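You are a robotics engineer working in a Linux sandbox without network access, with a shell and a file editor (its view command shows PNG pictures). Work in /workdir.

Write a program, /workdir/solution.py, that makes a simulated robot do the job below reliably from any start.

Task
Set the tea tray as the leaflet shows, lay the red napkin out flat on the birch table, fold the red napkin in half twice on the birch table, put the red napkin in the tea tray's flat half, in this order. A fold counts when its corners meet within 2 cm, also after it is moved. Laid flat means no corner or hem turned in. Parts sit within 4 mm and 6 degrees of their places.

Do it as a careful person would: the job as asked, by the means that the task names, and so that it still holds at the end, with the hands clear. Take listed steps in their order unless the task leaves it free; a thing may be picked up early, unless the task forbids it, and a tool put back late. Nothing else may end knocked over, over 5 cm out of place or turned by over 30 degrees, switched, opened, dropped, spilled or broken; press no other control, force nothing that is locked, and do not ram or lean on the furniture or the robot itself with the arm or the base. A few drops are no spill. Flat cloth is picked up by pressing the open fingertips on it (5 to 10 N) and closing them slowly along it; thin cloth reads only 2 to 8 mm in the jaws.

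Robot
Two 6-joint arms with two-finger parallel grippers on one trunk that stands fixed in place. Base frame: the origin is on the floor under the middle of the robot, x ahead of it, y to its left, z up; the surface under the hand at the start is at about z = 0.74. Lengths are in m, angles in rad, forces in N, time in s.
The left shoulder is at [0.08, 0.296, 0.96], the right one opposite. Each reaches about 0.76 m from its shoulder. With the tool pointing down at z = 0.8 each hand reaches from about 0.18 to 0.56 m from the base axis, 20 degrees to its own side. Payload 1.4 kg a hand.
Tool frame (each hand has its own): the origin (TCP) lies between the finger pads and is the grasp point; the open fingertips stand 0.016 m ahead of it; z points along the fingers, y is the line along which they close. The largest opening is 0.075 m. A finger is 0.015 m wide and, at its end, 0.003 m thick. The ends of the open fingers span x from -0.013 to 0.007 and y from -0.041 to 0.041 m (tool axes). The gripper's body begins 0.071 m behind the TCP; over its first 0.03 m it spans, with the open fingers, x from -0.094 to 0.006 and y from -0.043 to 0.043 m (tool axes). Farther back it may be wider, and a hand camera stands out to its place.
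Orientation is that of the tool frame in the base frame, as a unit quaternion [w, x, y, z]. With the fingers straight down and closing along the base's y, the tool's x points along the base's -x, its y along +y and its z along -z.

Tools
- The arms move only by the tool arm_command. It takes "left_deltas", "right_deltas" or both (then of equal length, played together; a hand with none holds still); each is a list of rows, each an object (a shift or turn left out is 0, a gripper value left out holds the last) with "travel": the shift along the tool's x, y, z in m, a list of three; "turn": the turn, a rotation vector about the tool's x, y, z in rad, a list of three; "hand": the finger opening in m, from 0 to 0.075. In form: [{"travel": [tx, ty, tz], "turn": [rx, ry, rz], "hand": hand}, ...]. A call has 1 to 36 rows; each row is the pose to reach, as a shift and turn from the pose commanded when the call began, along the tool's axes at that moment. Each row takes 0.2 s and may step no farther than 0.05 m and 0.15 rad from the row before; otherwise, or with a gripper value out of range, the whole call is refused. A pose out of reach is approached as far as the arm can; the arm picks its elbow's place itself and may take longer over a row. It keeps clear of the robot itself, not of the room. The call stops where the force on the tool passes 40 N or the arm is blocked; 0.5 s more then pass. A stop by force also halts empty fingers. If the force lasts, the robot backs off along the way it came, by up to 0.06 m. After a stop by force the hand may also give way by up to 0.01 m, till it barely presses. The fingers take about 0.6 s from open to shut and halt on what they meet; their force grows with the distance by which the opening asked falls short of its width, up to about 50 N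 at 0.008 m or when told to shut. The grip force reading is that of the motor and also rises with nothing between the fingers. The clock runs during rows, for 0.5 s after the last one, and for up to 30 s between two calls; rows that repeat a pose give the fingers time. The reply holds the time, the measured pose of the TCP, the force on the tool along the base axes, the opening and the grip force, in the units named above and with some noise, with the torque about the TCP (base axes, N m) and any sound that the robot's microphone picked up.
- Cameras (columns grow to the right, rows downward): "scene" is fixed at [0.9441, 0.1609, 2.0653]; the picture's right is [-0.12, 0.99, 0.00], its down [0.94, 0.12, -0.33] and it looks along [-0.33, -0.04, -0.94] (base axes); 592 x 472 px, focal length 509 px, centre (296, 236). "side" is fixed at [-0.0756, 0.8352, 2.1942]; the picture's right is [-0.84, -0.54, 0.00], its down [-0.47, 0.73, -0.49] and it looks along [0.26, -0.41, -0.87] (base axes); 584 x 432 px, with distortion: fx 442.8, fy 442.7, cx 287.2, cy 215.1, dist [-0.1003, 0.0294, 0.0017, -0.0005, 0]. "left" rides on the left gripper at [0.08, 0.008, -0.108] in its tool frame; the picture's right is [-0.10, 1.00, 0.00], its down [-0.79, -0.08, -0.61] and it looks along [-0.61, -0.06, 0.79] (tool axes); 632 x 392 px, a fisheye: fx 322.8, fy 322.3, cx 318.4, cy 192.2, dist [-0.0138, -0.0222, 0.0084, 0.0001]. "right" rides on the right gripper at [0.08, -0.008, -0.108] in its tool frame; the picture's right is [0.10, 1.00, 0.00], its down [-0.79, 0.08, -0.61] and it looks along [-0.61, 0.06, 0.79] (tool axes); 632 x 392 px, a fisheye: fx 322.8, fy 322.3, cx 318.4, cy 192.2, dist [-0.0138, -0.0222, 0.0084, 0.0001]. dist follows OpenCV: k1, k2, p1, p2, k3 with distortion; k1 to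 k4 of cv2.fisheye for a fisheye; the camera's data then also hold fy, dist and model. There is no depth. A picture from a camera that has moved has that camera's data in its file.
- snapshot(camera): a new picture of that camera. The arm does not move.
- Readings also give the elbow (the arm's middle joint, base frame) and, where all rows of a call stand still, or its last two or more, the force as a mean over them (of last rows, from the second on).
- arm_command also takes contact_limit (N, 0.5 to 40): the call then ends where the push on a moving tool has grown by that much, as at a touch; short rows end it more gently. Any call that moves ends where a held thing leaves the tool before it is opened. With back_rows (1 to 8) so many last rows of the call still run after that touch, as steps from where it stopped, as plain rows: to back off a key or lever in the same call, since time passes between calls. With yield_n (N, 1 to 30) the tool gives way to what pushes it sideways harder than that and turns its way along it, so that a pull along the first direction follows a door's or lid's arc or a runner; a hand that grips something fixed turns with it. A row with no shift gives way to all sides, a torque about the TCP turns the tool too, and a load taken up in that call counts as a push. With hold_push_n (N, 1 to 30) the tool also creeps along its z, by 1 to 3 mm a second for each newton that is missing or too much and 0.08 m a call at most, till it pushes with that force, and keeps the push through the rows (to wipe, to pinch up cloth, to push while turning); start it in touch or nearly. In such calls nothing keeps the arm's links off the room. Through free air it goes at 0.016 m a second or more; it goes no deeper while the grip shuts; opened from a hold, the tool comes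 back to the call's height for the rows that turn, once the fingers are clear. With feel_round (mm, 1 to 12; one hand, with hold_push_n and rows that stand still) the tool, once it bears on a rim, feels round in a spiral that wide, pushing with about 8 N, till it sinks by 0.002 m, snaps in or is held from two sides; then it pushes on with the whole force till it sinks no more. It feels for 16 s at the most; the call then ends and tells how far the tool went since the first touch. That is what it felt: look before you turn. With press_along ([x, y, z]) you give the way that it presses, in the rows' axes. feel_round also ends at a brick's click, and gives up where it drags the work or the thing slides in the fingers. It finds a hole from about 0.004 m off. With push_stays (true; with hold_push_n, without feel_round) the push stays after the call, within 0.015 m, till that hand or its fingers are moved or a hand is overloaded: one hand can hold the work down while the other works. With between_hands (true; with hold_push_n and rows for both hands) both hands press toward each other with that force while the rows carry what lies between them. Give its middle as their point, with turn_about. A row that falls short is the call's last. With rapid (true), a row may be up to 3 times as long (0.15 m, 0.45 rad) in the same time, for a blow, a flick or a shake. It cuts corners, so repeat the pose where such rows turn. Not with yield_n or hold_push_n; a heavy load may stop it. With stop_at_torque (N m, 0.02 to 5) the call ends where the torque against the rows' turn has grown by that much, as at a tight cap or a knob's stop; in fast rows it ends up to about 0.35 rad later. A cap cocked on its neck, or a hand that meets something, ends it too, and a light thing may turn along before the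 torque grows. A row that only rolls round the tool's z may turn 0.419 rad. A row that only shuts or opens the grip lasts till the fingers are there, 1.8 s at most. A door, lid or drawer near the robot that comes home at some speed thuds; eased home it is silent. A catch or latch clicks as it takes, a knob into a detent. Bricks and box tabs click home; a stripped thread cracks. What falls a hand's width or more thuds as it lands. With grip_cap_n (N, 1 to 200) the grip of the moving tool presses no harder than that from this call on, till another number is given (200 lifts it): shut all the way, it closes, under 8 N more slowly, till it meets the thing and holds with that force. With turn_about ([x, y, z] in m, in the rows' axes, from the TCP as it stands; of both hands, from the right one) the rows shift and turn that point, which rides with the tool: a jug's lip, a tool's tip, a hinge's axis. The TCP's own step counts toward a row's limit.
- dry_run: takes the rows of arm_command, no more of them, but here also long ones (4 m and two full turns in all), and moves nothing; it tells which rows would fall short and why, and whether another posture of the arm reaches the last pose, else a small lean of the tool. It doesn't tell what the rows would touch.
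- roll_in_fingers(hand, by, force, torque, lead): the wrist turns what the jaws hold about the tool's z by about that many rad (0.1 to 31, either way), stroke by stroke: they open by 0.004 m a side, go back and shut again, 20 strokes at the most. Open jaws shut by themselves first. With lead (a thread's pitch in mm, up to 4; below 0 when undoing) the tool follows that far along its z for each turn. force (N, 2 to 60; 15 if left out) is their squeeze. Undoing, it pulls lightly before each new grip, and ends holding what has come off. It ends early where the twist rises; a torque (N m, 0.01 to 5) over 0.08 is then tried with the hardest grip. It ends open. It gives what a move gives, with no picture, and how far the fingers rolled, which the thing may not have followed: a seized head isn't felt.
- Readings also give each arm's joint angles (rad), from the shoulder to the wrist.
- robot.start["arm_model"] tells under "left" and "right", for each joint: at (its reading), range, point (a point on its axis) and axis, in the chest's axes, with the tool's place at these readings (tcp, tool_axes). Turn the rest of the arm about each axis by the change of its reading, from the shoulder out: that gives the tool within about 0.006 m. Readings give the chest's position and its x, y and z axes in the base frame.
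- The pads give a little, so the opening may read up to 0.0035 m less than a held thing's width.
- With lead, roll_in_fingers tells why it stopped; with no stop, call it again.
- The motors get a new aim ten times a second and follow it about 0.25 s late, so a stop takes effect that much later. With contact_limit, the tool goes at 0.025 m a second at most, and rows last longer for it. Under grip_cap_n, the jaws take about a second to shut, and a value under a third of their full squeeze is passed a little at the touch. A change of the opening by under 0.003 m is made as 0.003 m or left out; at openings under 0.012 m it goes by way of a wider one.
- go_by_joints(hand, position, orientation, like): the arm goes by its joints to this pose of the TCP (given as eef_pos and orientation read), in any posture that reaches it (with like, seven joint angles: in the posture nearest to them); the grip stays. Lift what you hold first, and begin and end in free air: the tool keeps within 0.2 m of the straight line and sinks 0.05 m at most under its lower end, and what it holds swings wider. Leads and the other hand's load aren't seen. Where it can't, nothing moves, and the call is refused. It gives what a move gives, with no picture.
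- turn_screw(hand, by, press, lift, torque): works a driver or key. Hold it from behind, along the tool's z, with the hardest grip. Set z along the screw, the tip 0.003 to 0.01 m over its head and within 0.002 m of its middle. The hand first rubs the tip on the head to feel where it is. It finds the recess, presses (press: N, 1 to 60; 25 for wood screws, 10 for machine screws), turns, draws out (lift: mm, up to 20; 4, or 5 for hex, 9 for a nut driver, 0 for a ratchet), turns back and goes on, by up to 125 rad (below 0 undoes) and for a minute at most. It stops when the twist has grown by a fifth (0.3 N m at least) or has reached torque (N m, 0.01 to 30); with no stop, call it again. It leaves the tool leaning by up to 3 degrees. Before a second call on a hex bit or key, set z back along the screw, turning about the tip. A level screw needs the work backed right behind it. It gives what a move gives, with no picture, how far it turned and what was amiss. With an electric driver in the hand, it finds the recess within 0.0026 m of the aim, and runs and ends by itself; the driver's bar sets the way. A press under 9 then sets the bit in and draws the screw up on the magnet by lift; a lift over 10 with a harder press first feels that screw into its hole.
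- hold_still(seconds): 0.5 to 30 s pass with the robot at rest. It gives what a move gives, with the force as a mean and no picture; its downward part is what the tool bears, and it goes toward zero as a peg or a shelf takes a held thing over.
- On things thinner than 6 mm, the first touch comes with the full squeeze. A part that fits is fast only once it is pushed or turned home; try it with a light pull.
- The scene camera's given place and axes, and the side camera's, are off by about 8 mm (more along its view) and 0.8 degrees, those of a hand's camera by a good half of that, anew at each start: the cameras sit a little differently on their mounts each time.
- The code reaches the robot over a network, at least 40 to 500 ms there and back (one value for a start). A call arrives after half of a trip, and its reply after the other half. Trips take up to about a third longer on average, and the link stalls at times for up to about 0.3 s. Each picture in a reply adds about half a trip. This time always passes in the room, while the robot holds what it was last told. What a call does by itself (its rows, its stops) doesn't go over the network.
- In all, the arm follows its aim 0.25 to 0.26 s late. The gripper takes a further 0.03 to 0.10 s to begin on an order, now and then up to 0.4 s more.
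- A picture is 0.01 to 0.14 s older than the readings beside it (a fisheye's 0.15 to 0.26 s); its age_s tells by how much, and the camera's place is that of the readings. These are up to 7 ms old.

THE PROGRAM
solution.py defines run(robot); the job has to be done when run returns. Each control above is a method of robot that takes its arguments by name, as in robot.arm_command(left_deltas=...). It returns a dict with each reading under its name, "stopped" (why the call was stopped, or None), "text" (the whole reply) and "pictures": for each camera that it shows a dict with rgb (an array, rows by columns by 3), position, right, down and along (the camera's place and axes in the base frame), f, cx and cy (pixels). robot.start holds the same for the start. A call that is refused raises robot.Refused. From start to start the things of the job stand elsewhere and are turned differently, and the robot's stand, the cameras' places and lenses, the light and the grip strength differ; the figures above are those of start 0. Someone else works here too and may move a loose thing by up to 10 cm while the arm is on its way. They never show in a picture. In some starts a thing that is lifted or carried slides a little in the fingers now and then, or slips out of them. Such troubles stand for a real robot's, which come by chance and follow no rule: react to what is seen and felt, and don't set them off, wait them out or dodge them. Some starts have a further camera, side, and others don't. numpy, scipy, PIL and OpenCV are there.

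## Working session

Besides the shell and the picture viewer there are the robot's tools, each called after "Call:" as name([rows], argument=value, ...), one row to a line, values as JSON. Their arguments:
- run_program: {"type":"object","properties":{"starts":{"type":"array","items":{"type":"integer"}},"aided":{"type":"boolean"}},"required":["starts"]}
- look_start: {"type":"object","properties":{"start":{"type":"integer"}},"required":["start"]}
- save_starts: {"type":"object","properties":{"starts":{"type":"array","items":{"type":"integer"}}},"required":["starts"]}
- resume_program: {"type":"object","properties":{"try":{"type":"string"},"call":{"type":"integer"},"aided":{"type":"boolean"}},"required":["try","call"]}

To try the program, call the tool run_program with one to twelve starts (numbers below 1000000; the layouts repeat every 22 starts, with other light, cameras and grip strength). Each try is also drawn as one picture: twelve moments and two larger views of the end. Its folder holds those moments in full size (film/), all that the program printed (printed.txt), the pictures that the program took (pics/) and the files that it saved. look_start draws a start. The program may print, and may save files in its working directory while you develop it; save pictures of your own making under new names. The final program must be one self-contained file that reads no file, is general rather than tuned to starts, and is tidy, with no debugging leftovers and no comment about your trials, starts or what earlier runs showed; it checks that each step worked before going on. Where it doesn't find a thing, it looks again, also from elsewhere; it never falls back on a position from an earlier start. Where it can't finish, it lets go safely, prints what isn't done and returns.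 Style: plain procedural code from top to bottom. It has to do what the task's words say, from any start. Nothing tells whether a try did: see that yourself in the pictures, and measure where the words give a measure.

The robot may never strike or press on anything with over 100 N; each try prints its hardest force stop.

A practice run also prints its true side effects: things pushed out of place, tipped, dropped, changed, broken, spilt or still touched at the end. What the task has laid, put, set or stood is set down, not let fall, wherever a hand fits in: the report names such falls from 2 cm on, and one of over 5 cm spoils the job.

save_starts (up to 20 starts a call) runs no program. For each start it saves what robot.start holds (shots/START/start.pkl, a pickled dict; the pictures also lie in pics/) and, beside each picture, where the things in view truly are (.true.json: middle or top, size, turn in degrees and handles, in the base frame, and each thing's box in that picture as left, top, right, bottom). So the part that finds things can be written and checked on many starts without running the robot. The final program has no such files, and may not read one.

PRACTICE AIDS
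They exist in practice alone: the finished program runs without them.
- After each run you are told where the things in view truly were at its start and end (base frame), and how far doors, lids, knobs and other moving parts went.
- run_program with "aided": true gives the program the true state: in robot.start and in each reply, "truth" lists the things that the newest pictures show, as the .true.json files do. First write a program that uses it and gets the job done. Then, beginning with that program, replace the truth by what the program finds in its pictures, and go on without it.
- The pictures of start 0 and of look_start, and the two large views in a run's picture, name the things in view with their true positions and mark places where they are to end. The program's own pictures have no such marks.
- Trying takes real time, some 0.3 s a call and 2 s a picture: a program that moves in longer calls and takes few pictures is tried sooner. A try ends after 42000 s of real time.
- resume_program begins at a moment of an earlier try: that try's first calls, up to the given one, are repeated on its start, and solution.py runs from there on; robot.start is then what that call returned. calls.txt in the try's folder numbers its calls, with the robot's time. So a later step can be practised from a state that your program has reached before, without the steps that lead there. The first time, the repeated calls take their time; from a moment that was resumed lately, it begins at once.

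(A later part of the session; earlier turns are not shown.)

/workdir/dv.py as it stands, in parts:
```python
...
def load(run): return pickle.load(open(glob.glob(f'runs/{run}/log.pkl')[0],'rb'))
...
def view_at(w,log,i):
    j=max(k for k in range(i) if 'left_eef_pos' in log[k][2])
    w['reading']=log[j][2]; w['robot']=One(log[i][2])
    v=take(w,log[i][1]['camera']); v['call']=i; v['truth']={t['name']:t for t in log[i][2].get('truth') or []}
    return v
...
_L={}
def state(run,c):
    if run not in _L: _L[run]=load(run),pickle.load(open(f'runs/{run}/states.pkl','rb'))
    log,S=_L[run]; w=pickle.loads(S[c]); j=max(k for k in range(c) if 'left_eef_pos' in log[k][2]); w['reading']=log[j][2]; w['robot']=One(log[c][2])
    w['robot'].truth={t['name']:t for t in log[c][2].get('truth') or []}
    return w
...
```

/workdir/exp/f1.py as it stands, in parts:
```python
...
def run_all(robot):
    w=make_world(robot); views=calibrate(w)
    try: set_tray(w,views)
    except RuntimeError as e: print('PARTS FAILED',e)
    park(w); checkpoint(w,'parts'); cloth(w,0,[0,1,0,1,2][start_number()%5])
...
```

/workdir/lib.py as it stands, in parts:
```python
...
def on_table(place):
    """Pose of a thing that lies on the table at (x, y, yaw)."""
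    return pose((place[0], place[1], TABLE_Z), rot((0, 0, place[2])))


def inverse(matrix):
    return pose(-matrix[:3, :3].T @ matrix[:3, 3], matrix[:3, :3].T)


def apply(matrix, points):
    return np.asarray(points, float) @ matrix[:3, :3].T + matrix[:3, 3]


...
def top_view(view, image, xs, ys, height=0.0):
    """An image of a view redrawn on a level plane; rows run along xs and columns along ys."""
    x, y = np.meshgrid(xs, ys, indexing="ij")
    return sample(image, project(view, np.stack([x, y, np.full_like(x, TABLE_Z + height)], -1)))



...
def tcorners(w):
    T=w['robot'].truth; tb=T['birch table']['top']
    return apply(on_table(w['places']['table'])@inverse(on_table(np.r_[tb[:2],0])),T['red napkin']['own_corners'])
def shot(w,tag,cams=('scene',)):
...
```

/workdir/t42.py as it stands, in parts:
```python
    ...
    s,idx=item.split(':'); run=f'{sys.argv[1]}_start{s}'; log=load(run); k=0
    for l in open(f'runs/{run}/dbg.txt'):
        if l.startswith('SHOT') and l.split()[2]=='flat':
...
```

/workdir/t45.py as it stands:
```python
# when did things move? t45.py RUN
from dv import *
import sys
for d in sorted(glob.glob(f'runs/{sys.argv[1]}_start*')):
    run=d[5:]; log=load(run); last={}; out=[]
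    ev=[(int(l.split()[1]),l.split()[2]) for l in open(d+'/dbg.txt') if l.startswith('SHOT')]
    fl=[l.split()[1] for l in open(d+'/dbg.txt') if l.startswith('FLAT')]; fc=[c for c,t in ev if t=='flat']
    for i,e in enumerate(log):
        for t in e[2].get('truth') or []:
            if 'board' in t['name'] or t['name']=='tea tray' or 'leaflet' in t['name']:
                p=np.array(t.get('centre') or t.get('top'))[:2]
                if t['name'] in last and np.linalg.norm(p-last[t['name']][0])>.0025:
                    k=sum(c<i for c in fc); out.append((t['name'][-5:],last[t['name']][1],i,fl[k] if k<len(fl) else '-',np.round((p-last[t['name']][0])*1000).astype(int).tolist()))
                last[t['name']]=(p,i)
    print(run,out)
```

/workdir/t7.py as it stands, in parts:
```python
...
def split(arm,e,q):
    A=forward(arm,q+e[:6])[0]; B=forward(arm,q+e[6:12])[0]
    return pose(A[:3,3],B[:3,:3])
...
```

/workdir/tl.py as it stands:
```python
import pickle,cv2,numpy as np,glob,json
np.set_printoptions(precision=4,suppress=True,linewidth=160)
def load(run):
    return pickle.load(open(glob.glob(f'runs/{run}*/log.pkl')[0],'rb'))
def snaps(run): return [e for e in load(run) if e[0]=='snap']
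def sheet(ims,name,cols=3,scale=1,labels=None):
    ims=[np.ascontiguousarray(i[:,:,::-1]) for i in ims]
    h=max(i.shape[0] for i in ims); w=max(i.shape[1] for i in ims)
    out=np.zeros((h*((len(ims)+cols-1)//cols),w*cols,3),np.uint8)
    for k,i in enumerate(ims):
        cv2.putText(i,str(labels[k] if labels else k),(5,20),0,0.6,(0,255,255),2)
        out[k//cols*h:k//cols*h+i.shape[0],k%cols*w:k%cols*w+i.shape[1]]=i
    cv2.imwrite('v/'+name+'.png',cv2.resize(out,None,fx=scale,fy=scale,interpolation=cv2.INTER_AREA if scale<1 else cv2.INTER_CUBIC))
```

Call:
run_program(starts=[176,177,179,181,182,184,185,186,188,190,192,195], aided=true)

```text
start 176: the program ran to its end; ended at 851 s after 507 calls; force stops 0; side effects: none; picture: runs/049_start176/film.png
truly, at the start (base frame, m): wooden tea tray middle [0.516, 0.351, 0.751], turned -86.0 degrees; tea cup middle [0.338, 0.543, 0.784], turned 59.0 degrees; mint tea tin middle [0.294, 0.283, 0.778], turned -112.0 degrees; sugar pot middle [0.341, 0.213, 0.77], turned 107.0 degrees; tea infuser middle [0.315, 0.46, 0.775], turned -90.0 degrees; cup lid middle [0.315, 0.37, 0.763], turned -90.0 degrees; sugar pot lid middle [0.285, 0.121, 0.757], turned -139.0 degrees; red napkin middle [0.42, -0.223, 0.756], its own corners [[0.445, -0.117, 0.765], [0.452, -0.228, 0.741], [0.47, -0.364, 0.75], [0.321, -0.165, 0.741]], 35% lying open; birch table top [0.63, 0.17, 0.74], turned -90.0 degrees; tea tray's flat half top [0.522, 0.274, 0.745], turned -86.0 degrees; drying board middle [0.315, 0.34, 0.744], turned -90.0 degrees
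truly, at the end (base frame, m): wooden tea tray middle [0.517, 0.351, 0.751], turned -86.0 degrees; tea cup middle [0.456, 0.45, 0.781], turned 34.0 degrees; mint tea tin middle [0.558, 0.494, 0.775], turned -148.0 degrees; sugar pot middle [0.565, 0.415, 0.767], turned 137.0 degrees; tea infuser middle [0.456, 0.45, 0.8], turned -103.0 degrees; cup lid middle [0.455, 0.449, 0.835], turned -84.0 degrees; sugar pot lid middle [0.565, 0.415, 0.791], turned -59.0 degrees; red napkin middle [0.265, -0.02, 0.739], its own corners [[0.212, -0.111, 0.724], [0.208, -0.103, 0.744], [0.199, -0.04, 0.683], [0.22, -0.03, 0.673]], 28% lying open; birch table top [0.63, 0.17, 0.74], turned -90.0 degrees; tea tray's flat half top [0.522, 0.274, 0.745], turned -86.0 degrees; moisture meter middle [0.25, -0.617, 0.91], turned 90.0 degrees; copper watering jug middle [0.038, -0.681, 0.962], turned -70.0 degrees; drying board middle [0.315, 0.34, 0.744], turned -90.0 degrees; seedling tray middle [0.52, -0.66, 0.934], turned 90.0 degrees; soaking bowl middle [-0.17, -0.63, 0.928], turned 90.0 degrees

start 177: the program ran to its end; ended at 1118 s after 603 calls; force stops 0; side effects: none; picture: runs/049_start177/film.png
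truly, at the start (base frame, m): wooden tea tray middle [0.598, 0.327, 0.751], turned -90.0 degrees; tea cup middle [0.407, 0.533, 0.784], turned 14.0 degrees; mint tea tin middle [0.441, 0.246, 0.778], turned -9.0 degrees; sugar pot middle [0.429, 0.168, 0.77], turned 73.0 degrees; tea infuser middle [0.415, 0.41, 0.775], turned -90.0 degrees; cup lid middle [0.415, 0.32, 0.763], turned -90.0 degrees; sugar pot lid middle [0.392, 0.089, 0.757], turned -18.0 degrees; red napkin middle [0.475, -0.276, 0.756], its own corners [[0.496, -0.176, 0.761], [0.502, -0.27, 0.741], [0.552, -0.415, 0.761], [0.412, -0.248, 0.741]], 36% lying open; birch table top [0.73, 0.12, 0.74], turned -90.0 degrees; tea tray's flat half top [0.598, 0.251, 0.745], turned -90.0 degrees; drying board middle [0.415, 0.29, 0.744], turned -90.0 degrees
truly, at the end (base frame, m): wooden tea tray middle [0.598, 0.327, 0.751], turned -90.0 degrees; tea cup middle [0.544, 0.431, 0.781], turned -5.0 degrees; mint tea tin middle [0.65, 0.467, 0.775], turned 16.0 degrees; sugar pot middle [0.651, 0.389, 0.767], turned 100.0 degrees; tea infuser middle [0.544, 0.431, 0.8], turned -91.0 degrees; cup lid middle [0.544, 0.432, 0.835], turned -78.0 degrees; sugar pot lid middle [0.65, 0.389, 0.791], turned 24.0 degrees; red napkin middle [0.474, -0.16, 0.741], its own corners [[0.628, 0.0, 0.741], [0.629, -0.313, 0.744], [0.317, -0.318, 0.736], [0.319, -0.01, 0.731]], 99% lying open; birch table top [0.73, 0.12, 0.74], turned -90.0 degrees; tea tray's flat half top [0.598, 0.251, 0.745], turned -90.0 degrees; drying board middle [0.415, 0.29, 0.744], turned -90.0 degrees

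start 179: the program ran to its end; ended at 934 s after 519 calls; force stops 0; side effects: none; picture: runs/049_start179/film.png
truly, at the start (base frame, m): wooden tea tray middle [0.51, 0.28, 0.751], turned -90.0 degrees; tea cup middle [0.337, 0.496, 0.784], turned 13.0 degrees; mint tea tin middle [0.315, 0.234, 0.778], turned -90.0 degrees; sugar pot middle [0.315, 0.154, 0.77], turned -90.0 degrees; tea infuser middle [0.315, 0.41, 0.775], turned -90.0 degrees; cup lid middle [0.35, 0.333, 0.763], turned 3.0 degrees; sugar pot lid middle [0.315, 0.077, 0.757], turned -90.0 degrees; red napkin middle [0.444, -0.316, 0.758], its own corners [[0.508, -0.225, 0.765], [0.483, -0.339, 0.741], [0.423, -0.467, 0.741], [0.384, -0.219, 0.741]], 35% lying open; birch table top [0.63, 0.12, 0.74], turned -90.0 degrees; tea tray's flat half top [0.51, 0.204, 0.745], turned -90.0 degrees; drying board middle [0.315, 0.29, 0.744], turned -90.0 degrees
truly, at the end (base frame, m): wooden tea tray middle [0.51, 0.28, 0.751], turned -90.0 degrees; tea cup middle [0.457, 0.384, 0.781], turned -10.0 degrees; mint tea tin middle [0.562, 0.42, 0.775], turned -32.0 degrees; sugar pot middle [0.562, 0.341, 0.767], turned -41.0 degrees; tea infuser middle [0.456, 0.383, 0.8], turned -102.0 degrees; cup lid middle [0.456, 0.383, 0.835], turned 8.0 degrees; sugar pot lid middle [0.561, 0.34, 0.791], turned -45.0 degrees; red napkin middle [0.305, -0.104, 0.746], its own corners [[0.222, -0.178, 0.741], [0.23, -0.169, 0.746], [0.208, -0.131, 0.738], [0.207, -0.041, 0.714]], 33% lying open; birch table top [0.63, 0.12, 0.74], turned -90.0 degrees; tea tray's flat half top [0.51, 0.204, 0.745], turned -90.0 degrees; moisture meter middle [0.25, -0.667, 0.91], turned 90.0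 degrees; drying board middle [0.316, 0.288, 0.744], turned -90.0 degrees; copper watering jug middle [0.038, -0.731, 0.962], turned -70.0 degrees; seedling tray middle [0.52, -0.71, 0.934], turned 90.0 degrees

start 181: the program ran to its end; ended at 1263 s after 682 calls; force stops 0; side effects: none; picture: runs/049_start181/film.png
truly, at the start (base frame, m): wooden tea tray middle [0.61, 0.28, 0.751], turned -90.0 degrees; tea cup middle [0.445, 0.522, 0.784], turned 81.0 degrees; mint tea tin middle [0.431, 0.219, 0.778], turned 89.0 degrees; sugar pot middle [0.395, 0.136, 0.77], turned -2.0 degrees; tea infuser middle [0.454, 0.409, 0.775], turned -5.0 degrees; cup lid middle [0.415, 0.32, 0.763], turned -90.0 degrees; sugar pot lid middle [0.399, 0.028, 0.753], turned -24.0 degrees; red napkin middle [0.483, -0.246, 0.756], its own corners [[0.554, -0.147, 0.747], [0.507, -0.269, 0.74], [0.499, -0.416, 0.741], [0.391, -0.176, 0.741]], 38% lying open; birch table top [0.73, 0.12, 0.74], turned -90.0 degrees; tea tray's flat half top [0.61, 0.204, 0.745], turned -90.0 degrees; drying board middle [0.415, 0.29, 0.744], turned -90.0 degrees
truly, at the end (base frame, m): wooden tea tray middle [0.61, 0.28, 0.751], turned -90.0 degrees; tea cup middle [0.557, 0.384, 0.781], turned 61.0 degrees; mint tea tin middle [0.664, 0.42, 0.775], turned 55.0 degrees; sugar pot middle [0.663, 0.34, 0.767], turned 29.0 degrees; tea infuser middle [0.557, 0.384, 0.8], turned -11.0 degrees; cup lid middle [0.558, 0.384, 0.835], turned -83.0 degrees; sugar pot lid middle [0.664, 0.34, 0.791], turned 59.0 degrees; red napkin middle [0.535, -0.159, 0.741], its own corners [[0.689, 0.0, 0.741], [0.69, -0.31, 0.742], [0.386, -0.314, 0.741], [0.386, -0.02, 0.753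]], 100% lying open; birch table top [0.73, 0.12, 0.74], turned -90.0 degrees; tea tray's flat half top [0.61, 0.204, 0.745], turned -90.0 degrees; drying board middle [0.415, 0.29, 0.744], turned -90.0 degrees

start 182: the program ran to its end; ended at 1089 s after 544 calls; force stops 0; side effects: none; picture: runs/049_start182/film.png
truly, at the start (base frame, m): wooden tea tray middle [0.61, 0.33, 0.751], turned -90.0 degrees; tea cup middle [0.418, 0.569, 0.784], turned 83.0 degrees; mint tea tin middle [0.469, 0.303, 0.775], turned 174.0 degrees; sugar pot middle [0.415, 0.204, 0.77], turned -90.0 degrees; tea infuser middle [0.383, 0.462, 0.775], turned -169.0 degrees; cup lid middle [0.362, 0.288, 0.76], turned -29.0 degrees; sugar pot lid middle [0.367, 0.085, 0.754], turned -91.0 degrees; red napkin middle [0.483, -0.254, 0.759], its own corners [[0.546, -0.15, 0.754], [0.512, -0.265, 0.741], [0.498, -0.401, 0.766], [0.389, -0.182, 0.741]], 32% lying open; birch table top [0.73, 0.17, 0.74], turned -90.0 degrees; tea tray's flat half top [0.61, 0.254, 0.745], turned -90.0 degrees; drying board middle [0.415, 0.34, 0.744], turned -90.0 degrees
truly, at the end (base frame, m): wooden tea tray middle [0.61, 0.33, 0.751], turned -90.0 degrees; tea cup middle [0.559, 0.434, 0.781], turned 61.0 degrees; mint tea tin middle [0.664, 0.47, 0.775], turned -171.0 degrees; sugar pot middle [0.663, 0.391, 0.767], turned -66.0 degrees; tea infuser middle [0.558, 0.434, 0.8], turned -179.0 degrees; cup lid middle [0.558, 0.434, 0.835], turned 20.0 degrees; sugar pot lid middle [0.664, 0.391, 0.791], turned 37.0 degrees; red napkin middle [0.602, 0.253, 0.749], its own corners [[0.697, 0.202, 0.746], [0.686, 0.202, 0.75], [0.638, 0.155, 0.749], [0.64,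 0.152, 0.746]], 29% lying open; birch table top [0.73, 0.17, 0.74], turned -90.0 degrees; tea tray's flat half top [0.61, 0.254, 0.745], turned -90.0 degrees; moisture meter middle [0.35, -0.617, 0.91], turned 90.0 degrees; copper watering jug middle [0.138, -0.681, 0.962], turned -70.0 degrees; drying board middle [0.415, 0.34, 0.744], turned -90.0 degrees; soaking bowl middle [-0.07, -0.63, 0.928], turned 90.0 degrees; seed jar lid middle [0.01, -0.8, 0.984], turned 90.0 degrees; seed jar middle [0.01, -0.8, 0.944], turned 90.0 degrees

start 184: the program ran to its end; ended at 845 s after 485 calls; force stops 0; side effects: none; picture: runs/049_start184/film.png
truly, at the start (base frame, m): wooden tea tray middle [0.56, 0.23, 0.751], turned -90.0 degrees; tea cup middle [0.343, 0.505, 0.781], turned -78.0 degrees; mint tea tin middle [0.381, 0.192, 0.778], turned 75.0 degrees; sugar pot middle [0.308, 0.122, 0.766], turned 0.0 degrees; tea infuser middle [0.395, 0.366, 0.775], turned -42.0 degrees; cup lid middle [0.365, 0.27, 0.763], turned -90.0 degrees; sugar pot lid middle [0.365, 0.027, 0.757], turned -90.0 degrees; red napkin middle [0.475, -0.334, 0.758], its own corners [[0.541, -0.241, 0.759], [0.506, -0.34, 0.74], [0.489, -0.467, 0.741], [0.382, -0.24, 0.741]], 34% lying open; birch table top [0.68, 0.07, 0.74], turned -90.0 degrees; tea tray's flat half top [0.56, 0.154, 0.745], turned -90.0 degrees; drying board middle [0.365, 0.24, 0.744], turned -90.0 degrees
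truly, at the end (base frame, m): wooden tea tray middle [0.563, 0.306, 0.751], turned -90.0 degrees; tea cup middle [0.511, 0.409, 0.781], turned -107.0 degrees; mint tea tin middle [0.616, 0.445, 0.775], turned 100.0 degrees; sugar pot middle [0.615, 0.366, 0.767], turned 61.0 degrees; tea infuser middle [0.511, 0.409, 0.8], turned -51.0 degrees; cup lid middle [0.511, 0.408, 0.835], turned -81.0 degrees; sugar pot lid middle [0.614, 0.365, 0.791], turned -50.0 degrees; red napkin middle [0.55, 0.145, 0.754], its own corners [[0.5, 0.05, 0.741], [0.498, 0.071, 0.742], [0.461, 0.104, 0.76], [0.459, 0.114, 0.746]], 28% lying open; birch table top [0.68, 0.07, 0.74], turned -90.0 degrees; tea tray's flat half top [0.563, 0.229, 0.745], turned -90.0 degrees; moisture meter middle [0.3, -0.717, 0.91], turned 90.0 degrees; copper watering jug middle [0.088, -0.781, 0.962], turned -70.0 degrees; drying board middle [0.369, 0.2, 0.744], turned -90.0 degrees

start 185: the program ran to its end; ended at 1315 s after 727 calls; force stops 0; side effects: none; picture: runs/049_start185/film.png
truly, at the start (base frame, m): wooden tea tray middle [0.502, 0.376, 0.751], turned -91.0 degrees; tea cup middle [0.284, 0.558, 0.784], turned 169.0 degrees; mint tea tin middle [0.285, 0.292, 0.778], turned 147.0 degrees; sugar pot middle [0.276, 0.215, 0.77], turned 24.0 degrees; tea infuser middle [0.315, 0.46, 0.775], turned -90.0 degrees; cup lid middle [0.266, 0.382, 0.761], turned -172.0 degrees; sugar pot lid middle [0.315, 0.127, 0.757], turned -90.0 degrees; red napkin middle [0.469, -0.253, 0.758], its own corners [[0.477, -0.165, 0.764], [0.503, -0.249, 0.741], [0.531, -0.391, 0.741], [0.34, -0.208, 0.741]], 36% lying open; birch table top [0.63, 0.17, 0.74], turned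 -90.0 degrees; tea tray's flat half top [0.501, 0.3, 0.745], turned -91.0 degrees; drying board middle [0.315, 0.34, 0.744], turned -90.0 degrees
truly, at the end (base frame, m): wooden tea tray middle [0.544, 0.354, 0.751], turned -93.0 degrees; tea cup middle [0.497, 0.46, 0.781], turned 172.0 degrees; mint tea tin middle [0.603, 0.492, 0.775], turned 110.0 degrees; sugar pot middle [0.598, 0.412, 0.767], turned 103.0 degrees; tea infuser middle [0.496, 0.46, 0.8], turned -103.0 degrees; cup lid middle [0.497, 0.46, 0.835], turned -173.0 degrees; sugar pot lid middle [0.597, 0.411, 0.791], turned -43.0 degrees; red napkin middle [0.528, 0.25, 0.752], its own corners [[0.597, 0.166, 0.77], [0.57, 0.221, 0.756], [0.578, 0.169, 0.774], [0.588, 0.167, 0.772]], 26% lying open; birch table top [0.63, 0.17, 0.74], turned -90.0 degrees; tea tray's flat half top [0.54, 0.278, 0.745], turned -93.0 degrees; moisture meter middle [0.25, -0.617, 0.91], turned 90.0 degrees; copper watering jug middle [0.038, -0.681, 0.962], turned -70.0 degrees; drying board middle [0.315, 0.34, 0.744], turned -90.0 degrees; seedling tray middle [0.52, -0.66, 0.934], turned 90.0 degrees; soaking bowl middle [-0.17, -0.63, 0.928], turned 90.0 degrees

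start 186: the program ran to its end; ended at 1391 s after 669 calls; force stops 0; side effects: none; picture: runs/049_start186/film.png
truly, at the start (base frame, m): wooden tea tray middle [0.51, 0.38, 0.751], turned -90.0 degrees; tea cup middle [0.261, 0.623, 0.781], turned 161.0 degrees; mint tea tin middle [0.265, 0.33, 0.776], turned 120.0 degrees; sugar pot middle [0.368, 0.233, 0.767], turned -83.0 degrees; tea infuser middle [0.371, 0.626, 0.772], turned -72.0 degrees; cup lid middle [0.267, 0.42, 0.761], turned 122.0 degrees; sugar pot lid middle [0.294, 0.174, 0.757], turned -114.0 degrees; red napkin middle [0.37, -0.21, 0.757], its own corners [[0.397, -0.118, 0.757], [0.402, -0.218, 0.741], [0.412, -0.364, 0.741], [0.248, -0.178, 0.741]], 37% lying open; birch table top [0.63, 0.22, 0.74], turned -90.0 degrees; tea tray's flat half top [0.51, 0.304, 0.745], turned -90.0 degrees; drying board middle [0.315, 0.39, 0.744], turned -90.0 degrees
truly, at the end (base frame, m): wooden tea tray middle [0.51, 0.38, 0.751], turned -90.0 degrees; tea cup middle [0.46, 0.485, 0.781], turned 42.0 degrees; mint tea tin middle [0.564, 0.521, 0.775], turned 124.0 degrees; sugar pot middle [0.561, 0.44, 0.767], turned -54.0 degrees; tea infuser middle [0.459, 0.484, 0.8], turned -95.0 degrees; cup lid middle [0.459, 0.484, 0.835], turned 164.0 degrees; sugar pot lid middle [0.561, 0.439, 0.791], turned -41.0 degrees; red napkin middle [0.483, 0.284, 0.758], its own corners [[0.596, 0.259, 0.758], [0.577, 0.237, 0.756], [0.48, 0.15, 0.741], [0.381, 0.192, 0.756]], 35% lying open; birch table top [0.63, 0.22, 0.74], turned -90.0 degrees; tea tray's flat half top [0.51, 0.304, 0.745], turned -90.0 degrees; moisture meter middle [0.25, -0.567, 0.91], turned 90.0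 degrees; copper watering jug middle [0.038, -0.631, 0.962], turned -70.0 degrees; drying board middle [0.315, 0.39, 0.744], turned -90.0 degrees; seedling tray middle [0.52, -0.61, 0.934], turned 90.0 degrees

start 188: the program ran to its end; ended at 925 s after 534 calls; force stops 0; side effects: none; picture: runs/049_start188/film.png
truly, at the start (base frame, m): wooden tea tray middle [0.563, 0.294, 0.751], turned -92.0 degrees; tea cup middle [0.417, 0.553, 0.781], turned -53.0 degrees; mint tea tin middle [0.342, 0.226, 0.778], turned -7.0 degrees; sugar pot middle [0.313, 0.157, 0.767], turned -17.0 degrees; tea infuser middle [0.391, 0.425, 0.775], turned 56.0 degrees; cup lid middle [0.365, 0.32, 0.763], turned -90.0 degrees; sugar pot lid middle [0.315, 0.083, 0.754], turned 167.0 degrees; red napkin middle [0.453, -0.322, 0.757], its own corners [[0.495, -0.206, 0.766], [0.474, -0.309, 0.741], [0.489, -0.489, 0.741], [0.329, -0.26, 0.741]], 38% lying open; birch table top [0.68, 0.12, 0.74], turned -90.0 degrees; tea tray's flat half top [0.56, 0.218, 0.745], turned -92.0 degrees; drying board middle [0.365, 0.29, 0.744], turned -90.0 degrees
truly, at the end (base frame, m): wooden tea tray middle [0.563, 0.294, 0.751], turned -92.0 degrees; tea cup middle [0.514, 0.399, 0.781], turned -76.0 degrees; mint tea tin middle [0.62, 0.432, 0.775], turned 50.0 degrees; sugar pot middle [0.617, 0.354, 0.767], turned 63.0 degrees; tea infuser middle [0.514, 0.399, 0.8], turned 47.0 degrees; cup lid middle [0.513, 0.398, 0.835], turned -82.0 degrees; sugar pot lid middle [0.618, 0.354, 0.791], turned -59.0 degrees; red napkin middle [0.531, 0.216, 0.759], its own corners [[0.61, 0.182, 0.746], [0.59, 0.152, 0.75], [0.501, 0.081, 0.764], [0.484, 0.118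, 0.758]], 29% lying open; birch table top [0.68, 0.12, 0.74], turned -90.0 degrees; tea tray's flat half top [0.561, 0.218, 0.745], turned -92.0 degrees; moisture meter middle [0.3, -0.667, 0.91], turned 90.0 degrees; copper watering jug middle [0.088, -0.731, 0.962], turned -70.0 degrees; drying board middle [0.365, 0.29, 0.744], turned -90.0 degrees; soaking bowl middle [-0.12, -0.68, 0.928], turned 90.0 degrees; seedling tray middle [0.57, -0.71, 0.934], turned 90.0 degrees

start 190: the program ran to its end; ended at 940 s after 604 calls; force stops 0; side effects: none; picture: runs/049_start190/film.png
truly, at the start (base frame, m): wooden tea tray middle [0.56, 0.38, 0.751], turned -90.0 degrees; tea cup middle [0.343, 0.626, 0.784], turned -107.0 degrees; mint tea tin middle [0.335, 0.328, 0.778], turned -161.0 degrees; sugar pot middle [0.333, 0.254, 0.77], turned -13.0 degrees; tea infuser middle [0.329, 0.514, 0.775], turned -77.0 degrees; cup lid middle [0.396, 0.416, 0.763], turned -23.0 degrees; sugar pot lid middle [0.365, 0.177, 0.757], turned -90.0 degrees; red napkin middle [0.46, -0.17, 0.758], its own corners [[0.498, -0.087, 0.764], [0.493, -0.185, 0.741], [0.463, -0.328, 0.763], [0.351, -0.099, 0.741]], 37% lying open; birch table top [0.68, 0.22, 0.74], turned -90.0 degrees; tea tray's flat half top [0.56, 0.304, 0.745], turned -90.0 degrees; drying board middle [0.365, 0.39, 0.744], turned -90.0 degrees
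truly, at the end (base frame, m): wooden tea tray middle [0.56, 0.38, 0.751], turned -90.0 degrees; tea cup middle [0.508, 0.484, 0.781], turned -129.0 degrees; mint tea tin middle [0.612, 0.519, 0.775], turned 169.0 degrees; sugar pot middle [0.611, 0.441, 0.767], turned 44.0 degrees; tea infuser middle [0.508, 0.483, 0.8], turned -99.0 degrees; cup lid middle [0.508, 0.484, 0.835], turned -20.0 degrees; sugar pot lid middle [0.61, 0.441, 0.791], turned -55.0 degrees; red napkin middle [0.516, -0.044, 0.745], its own corners [[0.685, -0.065, 0.741], [0.399, -0.158, 0.745], [0.387, -0.137, 0.741], [0.673, -0.022, 0.741]], 42% lying open; birch table top [0.68, 0.22, 0.74], turned -90.0 degrees; tea tray's flat half top [0.56, 0.304, 0.745], turned -90.0 degrees; moisture meter middle [0.3, -0.567, 0.91], turned 90.0 degrees; copper watering jug middle [0.088, -0.631, 0.962], turned -70.0 degrees; drying board middle [0.365, 0.39, 0.744], turned -90.0 degrees; soaking bowl middle [-0.12, -0.58, 0.928], turned 90.0 degrees; seed jar lid middle [-0.04, -0.75, 0.984], turned 90.0 degrees; seedling tray middle [0.57, -0.61, 0.934], turned 90.0 degrees

start 192: the program ran to its end; ended at 1371 s after 723 calls; force stops 0; side effects: none; picture: runs/049_start192/film.png
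truly, at the start (base frame, m): wooden tea tray middle [0.567, 0.345, 0.751], turned -92.0 degrees; tea cup middle [0.346, 0.582, 0.784], turned 21.0 degrees; mint tea tin middle [0.389, 0.28, 0.778], turned -134.0 degrees; sugar pot middle [0.404, 0.207, 0.77], turned -3.0 degrees; tea infuser middle [0.309, 0.482, 0.772], turned 103.0 degrees; cup lid middle [0.335, 0.383, 0.763], turned -16.0 degrees; sugar pot lid middle [0.365, 0.127, 0.757], turned -90.0 degrees; red napkin middle [0.479, -0.256, 0.761], its own corners [[0.551, -0.165, 0.753], [0.498, -0.248, 0.741], [0.519, -0.4, 0.768], [0.386, -0.196, 0.741]], 32% lying open; birch table top [0.68, 0.17, 0.74], turned -90.0 degrees; tea tray's flat half top [0.565, 0.268, 0.745], turned -92.0 degrees; drying board middle [0.365, 0.34, 0.744], turned -90.0 degrees
truly, at the end (base frame, m): wooden tea tray middle [0.568, 0.345, 0.751], turned -92.0 degrees; tea cup middle [0.519, 0.451, 0.781], turned -4.0 degrees; mint tea tin middle [0.626, 0.483, 0.775], turned -109.0 degrees; sugar pot middle [0.622, 0.404, 0.767], turned 22.0 degrees; tea infuser middle [0.518, 0.45, 0.8], turned 54.0 degrees; cup lid middle [0.517, 0.449, 0.835], turned -16.0 degrees; sugar pot lid middle [0.623, 0.404, 0.791], turned -50.0 degrees; red napkin middle [0.538, 0.244, 0.756], its own corners [[0.638, 0.2, 0.746], [0.667, 0.244, 0.746], [0.456, 0.121, 0.745], [0.463, 0.144, 0.749]], 32% lying open; birch table top [0.68, 0.17, 0.74], turned -90.0 degrees; tea tray's flat half top [0.565, 0.268, 0.745], turned -92.0 degrees; moisture meter middle [0.3, -0.617, 0.91], turned 90.0 degrees; copper watering jug middle [0.088, -0.681, 0.962], turned -70.0 degrees; drying board middle [0.365, 0.34, 0.744], turned -90.0 degrees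; soaking bowl middle [-0.12, -0.63, 0.928], turned 90.0 degrees; seedling tray middle [0.57, -0.66, 0.934], turned 90.0 degrees; seed jar lid middle [-0.04, -0.8, 0.984], turned 90.0 degrees

start 195: the program ran to its end; ended at 1236 s after 743 calls; force stops 0; side effects: none; picture: runs/049_start195/film.png
truly, at the start (base frame, m): wooden tea tray middle [0.569, 0.386, 0.751], turned -89.0 degrees; tea cup middle [0.392, 0.622, 0.784], turned 116.0 degrees; mint tea tin middle [0.386, 0.323, 0.778], turned -13.0 degrees; sugar pot middle [0.308, 0.314, 0.766], turned -29.0 degrees; tea infuser middle [0.347, 0.53, 0.775], turned -67.0 degrees; cup lid middle [0.317, 0.448, 0.761], turned -91.0 degrees; sugar pot lid middle [0.403, 0.227, 0.757], turned -162.0 degrees; red napkin middle [0.453, -0.17, 0.757], its own corners [[0.474, -0.061, 0.75], [0.472, -0.166, 0.74], [0.53, -0.309, 0.767], [0.334, -0.137, 0.741]], 35% lying open; birch table top [0.68, 0.22, 0.74], turned -90.0 degrees; tea tray's flat half top [0.571, 0.309, 0.745], turned -89.0 degrees; drying board middle [0.365, 0.39, 0.744], turned -90.0 degrees
truly, at the end (base frame, m): wooden tea tray middle [0.569, 0.386, 0.751], turned -89.0 degrees; tea cup middle [0.515, 0.488, 0.781], turned 99.0 degrees; mint tea tin middle [0.62, 0.526, 0.775], turned 6.0 degrees; sugar pot middle [0.621, 0.447, 0.767], turned -92.0 degrees; tea infuser middle [0.515, 0.487, 0.8], turned -84.0 degrees; cup lid middle [0.516, 0.487, 0.835], turned -145.0 degrees; sugar pot lid middle [0.621, 0.447, 0.791], turned -135.0 degrees; red napkin middle [0.415, -0.072, 0.74], its own corners [[0.559, 0.098, 0.741], [0.582, -0.213, 0.744], [0.27, -0.239, 0.741], [0.272, 0.057, 0.712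]], 98% lying open; birch table top [0.68, 0.22, 0.74], turned -90.0 degrees; tea tray's flat half top [0.571, 0.309, 0.745], turned -89.0 degrees; drying board middle [0.365, 0.39, 0.744], turned -90.0 degrees; lamp mast middle [0.54, -0.108, 0.375], turned 80.0 degrees; tea tray leaflet middle [0.798, 0.295, 0.873], turned -90.0 degrees
```

```bash
cd /workdir && cat > cl.py <<'EOF'
# condensed cloth log: cl.py RUN [starts]
import sys,glob,re
for d in sorted(glob.glob(f'runs/{sys.argv[1]}_start*')):
    if len(sys.argv)>2 and d.split('start')[-1] not in sys.argv[2].split(','): continue
    out=[]; op=''
    for l in open(d+'/dbg.txt'):
        if l.startswith('SHOT') and ' open ' in l: op=l.split()[6]
        if l.startswith('FLAT'): out.append((re.findall(r"'(\w+)'",l) or ['-'])[0][:3]+op[-3:].replace('1.0','*'))
        elif l.startswith(('RESULT','FAILED','PARTS FAILED','Trace')): out.append(l.strip())
        elif l.startswith(('FOLD','TRAY')): out.append('\n     '+re.sub(r'\.(?=[ \]])','',' '.join(l.split())))
        elif l.startswith(('  fold','  to tray')): out.append(re.sub(r"['{} ]",'',l.strip()))
    print(d[5:],' '.join(out))
EOF
python3 cl.py 049; python3 t45.py 049 | cut -c1-260
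```

```text
049_start176 -.35 spr.44 com.61 dra.67 lay.99 RESULT True fold1.12l:[(-92,10),(-150,40)],r:[(88,10),(65,30)] 
     FOLD1 10:309 20:302 21:11 30:12 31:319 32:311 [152 321 153 306] 8 0.493 fold0.74l:[(-49,40),(-90,41)],r:[(-229,20),(90,41)] 
     FOLD2 10:14 20:83 21:82 30:91 31:90 32:32 [183 214 148 159] 43 0.285 totray1.0l:[(-91,0),(4,0)] FAILED tray 
     FOLD2 10:13 20:84 21:82 30:95 31:92 32:31 [187 159 143 173] 9 0.278 totray1.0l:[(-94,0),(4,0)] FAILED tray 
     TRAY 10:21 20:83 21:88 30:96 31:102 32:25 [186 156 144 160] 7 0.266
049_start177 -.36 spr.41 com.54 dra.67 dra.68 mis.68 com.75 lay.81 str.81 pus0.8 dra0.9 str.88 dra.93 lay.89 str.91 pus.88 RESULT False
049_start179 -.35 spr.81 com.96 RESULT True fold0.73l:[(-90,10),(-148,42)],r:[(-270,10),(-20,31)] 
     FOLD1 10:310 20:318 21:10 30:8 31:305 32:313 [144 315 155 307] 9 0.485 fold0.78l:[(-77,30),(-90,41)],r:[(-257,30),(90,41)] 
     FOLD2 10:9 20:49 21:45 30:135 31:130 32:89 [198 176 147 178] 27 0.297 totray0.99l:[(4,10),(-1,10)] FAILED tray 
     FOLD2 10:10 20:50 21:47 30:139 31:135 32:91 [151 140 218 217] 26 0.303 totray0.99l:[(-10,10),(-1,10)] FAILED tray 
     TRAY 10:13 20:49 21:44 30:140 31:133 32:93 [152 144 216 216] 25 0.309
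049_start181 -.38 spr.56 com.56 mis.59 com.61 lay.95 dra.97 pus.88 dra0.9 dra.99 pus.87 dra.72 dra* dra.99 lay.92 str.98 RESULT False
049_start182 -.32 spr.64 com.73 lay.96 dra.99 RESULT True fold1.37l:[(-80,20),(-132,39)],r:[(-260,0),(30,35)] 
     FOLD1 10:310 20:316 21:11 30:9 31:301 32:307 [157 317 146 315] 6 0.499 fold0.69l:[(-58,40),(-90,41)],r:[(-238,20),(90,22)] 
     FOLD2 10:12 20:78 21:68 30:75 31:66 32:14 [192 231 146 150] 46 0.281 totray0.61l:[(-104,40),(-1,40)] 
     TRAY 10:11 20:75 21:67 30:75 31:68 32:4 [151 198 230 138] 44 0.279
049_start184 -.34 spr.71 com0.7 lay.97 pus.85 dra* RESULT True fold1.01l:[(-87,30),(-117,44)],r:[(-267,10),(27,38)] 
     FOLD1 10:311 20:316 21:32 30:7 31:303 32:309 [141 310 157 308] 14 0.479 fold0.64l:[(-45,40),(-73,42)],r:[(-45,20),(-90,36)] 
     FOLD2 10:6 20:70 21:69 30:79 31:78 32:27 [212 147 166 181] 41 0.286 totray0.96l:[(-1,10),(-1,20)] 
     TRAY 10:21 20:69 21:52 30:76 31:58 32:17 [183 238 138 144] 43 0.266
049_start185 -.36 spr.72 com0.8 lay.98 pus.83 dra.99 RESULT True fold1.13l:[(-77,10),(-150,36)],r:[(-257,10),(-5,31)] 
     FOLD1 10:309 20:313 21:10 30:4 31:305 32:309 [149 315 156 306] 9 0.491 fold0.63l:[(-60,40),(-90,41)],r:[(-240,10),(90,41)] 
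     FOLD2 10:17 20:13 21:15 30:9 31:15 32:4 [157 156 153 162] 3 0.256 totray0.96l:[(-87,10),(-3,20)] 
     TRAY 10:62 20:19 21:55 30:9 31:59 32:10 [166 145 150 187] 18 0.26
049_start186 -.37 spr.63 com0.8 dra.87 lay.97 pus.84 dra.96 str.97 dra.97 pus.83 dra.98 RESULT True fold1.16l:[(-83,10),(-135,36)],r:[(-263,0),(45,35)] 
     FOLD1 10:310 20:343 21:54 30:29 31:280 32:314 [165 348 148 317] 34 0.521 fold0.21l:[(-36,40),(-90,41)],r:[(-216,0),(90,36)] 
     FOLD2 10:5 20:171 21:170 30:151 31:153 32:84 [212 145 186 173] 26 0.331 totray0.99l:[(-98,10),(0,10)] 
     TRAY 10:29 20:160 21:131 30:225 31:201 32:108 [ 55 218 270 348] 65 0.349
049_start188 -.38 spr0.7 com.75 dra.75 lay.97 pus.85 dra.98 dra* RESULT True fold1.56l:[(83,20),(15,45)],r:[(83,10),(15,40)] 
     FOLD1 10:308 20:308 21:2 30:40 31:312 32:313 [161 309 125 313] 9 0.463 fold0.51l:[(-64,40),(-90,41)],r:[(-244,20),(90,22)] 
     FOLD2 10:11 20:62 21:68 30:111 31:122 32:74 [215 146 142 179] 37 0.268 totray0.94l:[(-105,20),(-2,20)] 
     TRAY 10:36 20:149 21:114 30:141 31:111 32:41 [ 79 297 214 199] 45 0.289
049_start190 -.37 spr.66 com.71 mis.71 com.77 lay.87 dra.97 RESULT True fold1.54l:[(-267,20),(15,45)],r:[(-267,10),(15,40)] 
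     FOLD1 10:300 20:306 21:24 30:44 31:305 32:308 [141 302 118 310] 14 0.407 
     FOLD2 10:300 20:306 21:24 30:44 31:305 32:308 [141 302 118 309] 15 0.407
049_start192 -.32 spr.69 com.87 mis.91 com.86 str.99 dra* RESULT True fold1.31l:[(-88,20),(-132,35)],r:[(-268,10),(48,34)] 
     FOLD1 10:311 20:339 21:35 30:26 31:287 32:314 [147 338 150 312] 24 0.491 fold0.82l:[(-63,30),(-90,31)],r:[(-243,30),(90,31)] 
     FOLD2 10:44 20:184 21:217 30:129 31:142 32:121 [225 121 154 207] 28 0.302 totray0.96l:[(-95,10),(-2,20)] 
     TRAY 10:52 20:198 21:244 30:183 31:227 32:24 [232 261 128 131] 21 0.316
049_start195 -.35 spr.44 com.61 dra.66 lay.81 com.81 lay.81 com.74 lay.77 dra.96 str.98 dra.97 pus.83 dra.99 dra.99 pus.84 RESULT False
049_start176 []
049_start177 []
049_start179 [('board', 492, 493, '-', [2, -16]), ('board', 493, 494, '-', [-1, 14])]
049_start181 []
049_start182 []
049_start184 [('board', 471, 472, '-', [4, -40])]
049_start185 [('aflet', 171, 192, '[]', [15, -4])]
049_start186 []
049_start188 []
049_start190 []
049_start192 []
049_start195 []
```

```bash
cd /workdir && sed -i "s/t\['name'\]=='tea tray'/t['name']=='wooden tea tray'/" t45.py && python3 t45.py 049 | grep tray | cut -c1-260; cat > t47.py <<'EOF'
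# t47.py RUN starts tags : top views (with true corners) at the last SHOT of each tag
from dv import *
import sys
ims=[];L=[]
def top(w,v,T,res=.0016,left=-.02):
    tb=w['places']['table']; xs=tb[0]+np.arange(0.0,-.46,-res); ys=tb[1]+np.arange(left,left-.5,-res)
    im=np.clip(top_view(v,v['rgb'],xs,ys,.004),0,255).astype(np.uint8).copy()
    P=lambda p:(int((ys[0]-p[1])/res),int((xs[0]-p[0])/res))
    if 'red napkin' in T:
        c=apply(on_table(tb)@inverse(on_table(np.r_[T['birch table']['top'][:2],0])),T['red napkin']['own_corners'])
        for i,p in enumerate(c):
            cv2.circle(im,P(p),2,(0,255,255),-1); cv2.putText(im,str(i),np.add(P(p),[(-12,-4),(4,-4),(4,12),(-12,12)][i]).tolist(),0,.45,(0,255,255),1)
    return im
tags=sys.argv[3].split(',')
for s in sys.argv[2].split(','):
    for d in sorted(sum([glob.glob(f'runs/{r}_start{s}') for r in sys.argv[1].split(',')],[])):
      run=d[5:]; log=load(run)
      for tag in tags:
        ls=[l for l in open(f'runs/{run}/dbg.txt') if l.startswith('SHOT') and l.split()[2]==tag]
        if not ls: ims.append(np.zeros((288,313,3),np.uint8)); L.append(''); continue
        c=int(ls[-1 if tag=='flat' else 0].split()[1]); w=state(run,c); v=view_at(w,log,c)
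        ims.append(top(w,v,v['truth'],left=.33 if tag=='tray' else -.02)); L.append(f'{run[:3]} {s} {tag}')
    import dv; dv._L.clear()
sheet(ims,'a',int(sys.argv[4]) if len(sys.argv)>4 else 6,1,L)
EOF
python3 t47.py 049 176,179,182,184,185,186,188,190,192 flat,fold1,fold2 6
```

```text
049_start184 [('board', 471, 472, '-', [4, -40]), (' tray', 473, 474, '-', [3, 76])]
049_start185 [(' tray', 191, 192, '[]', [41, -22]), ('aflet', 171, 192, '[]', [15, -4])]
```

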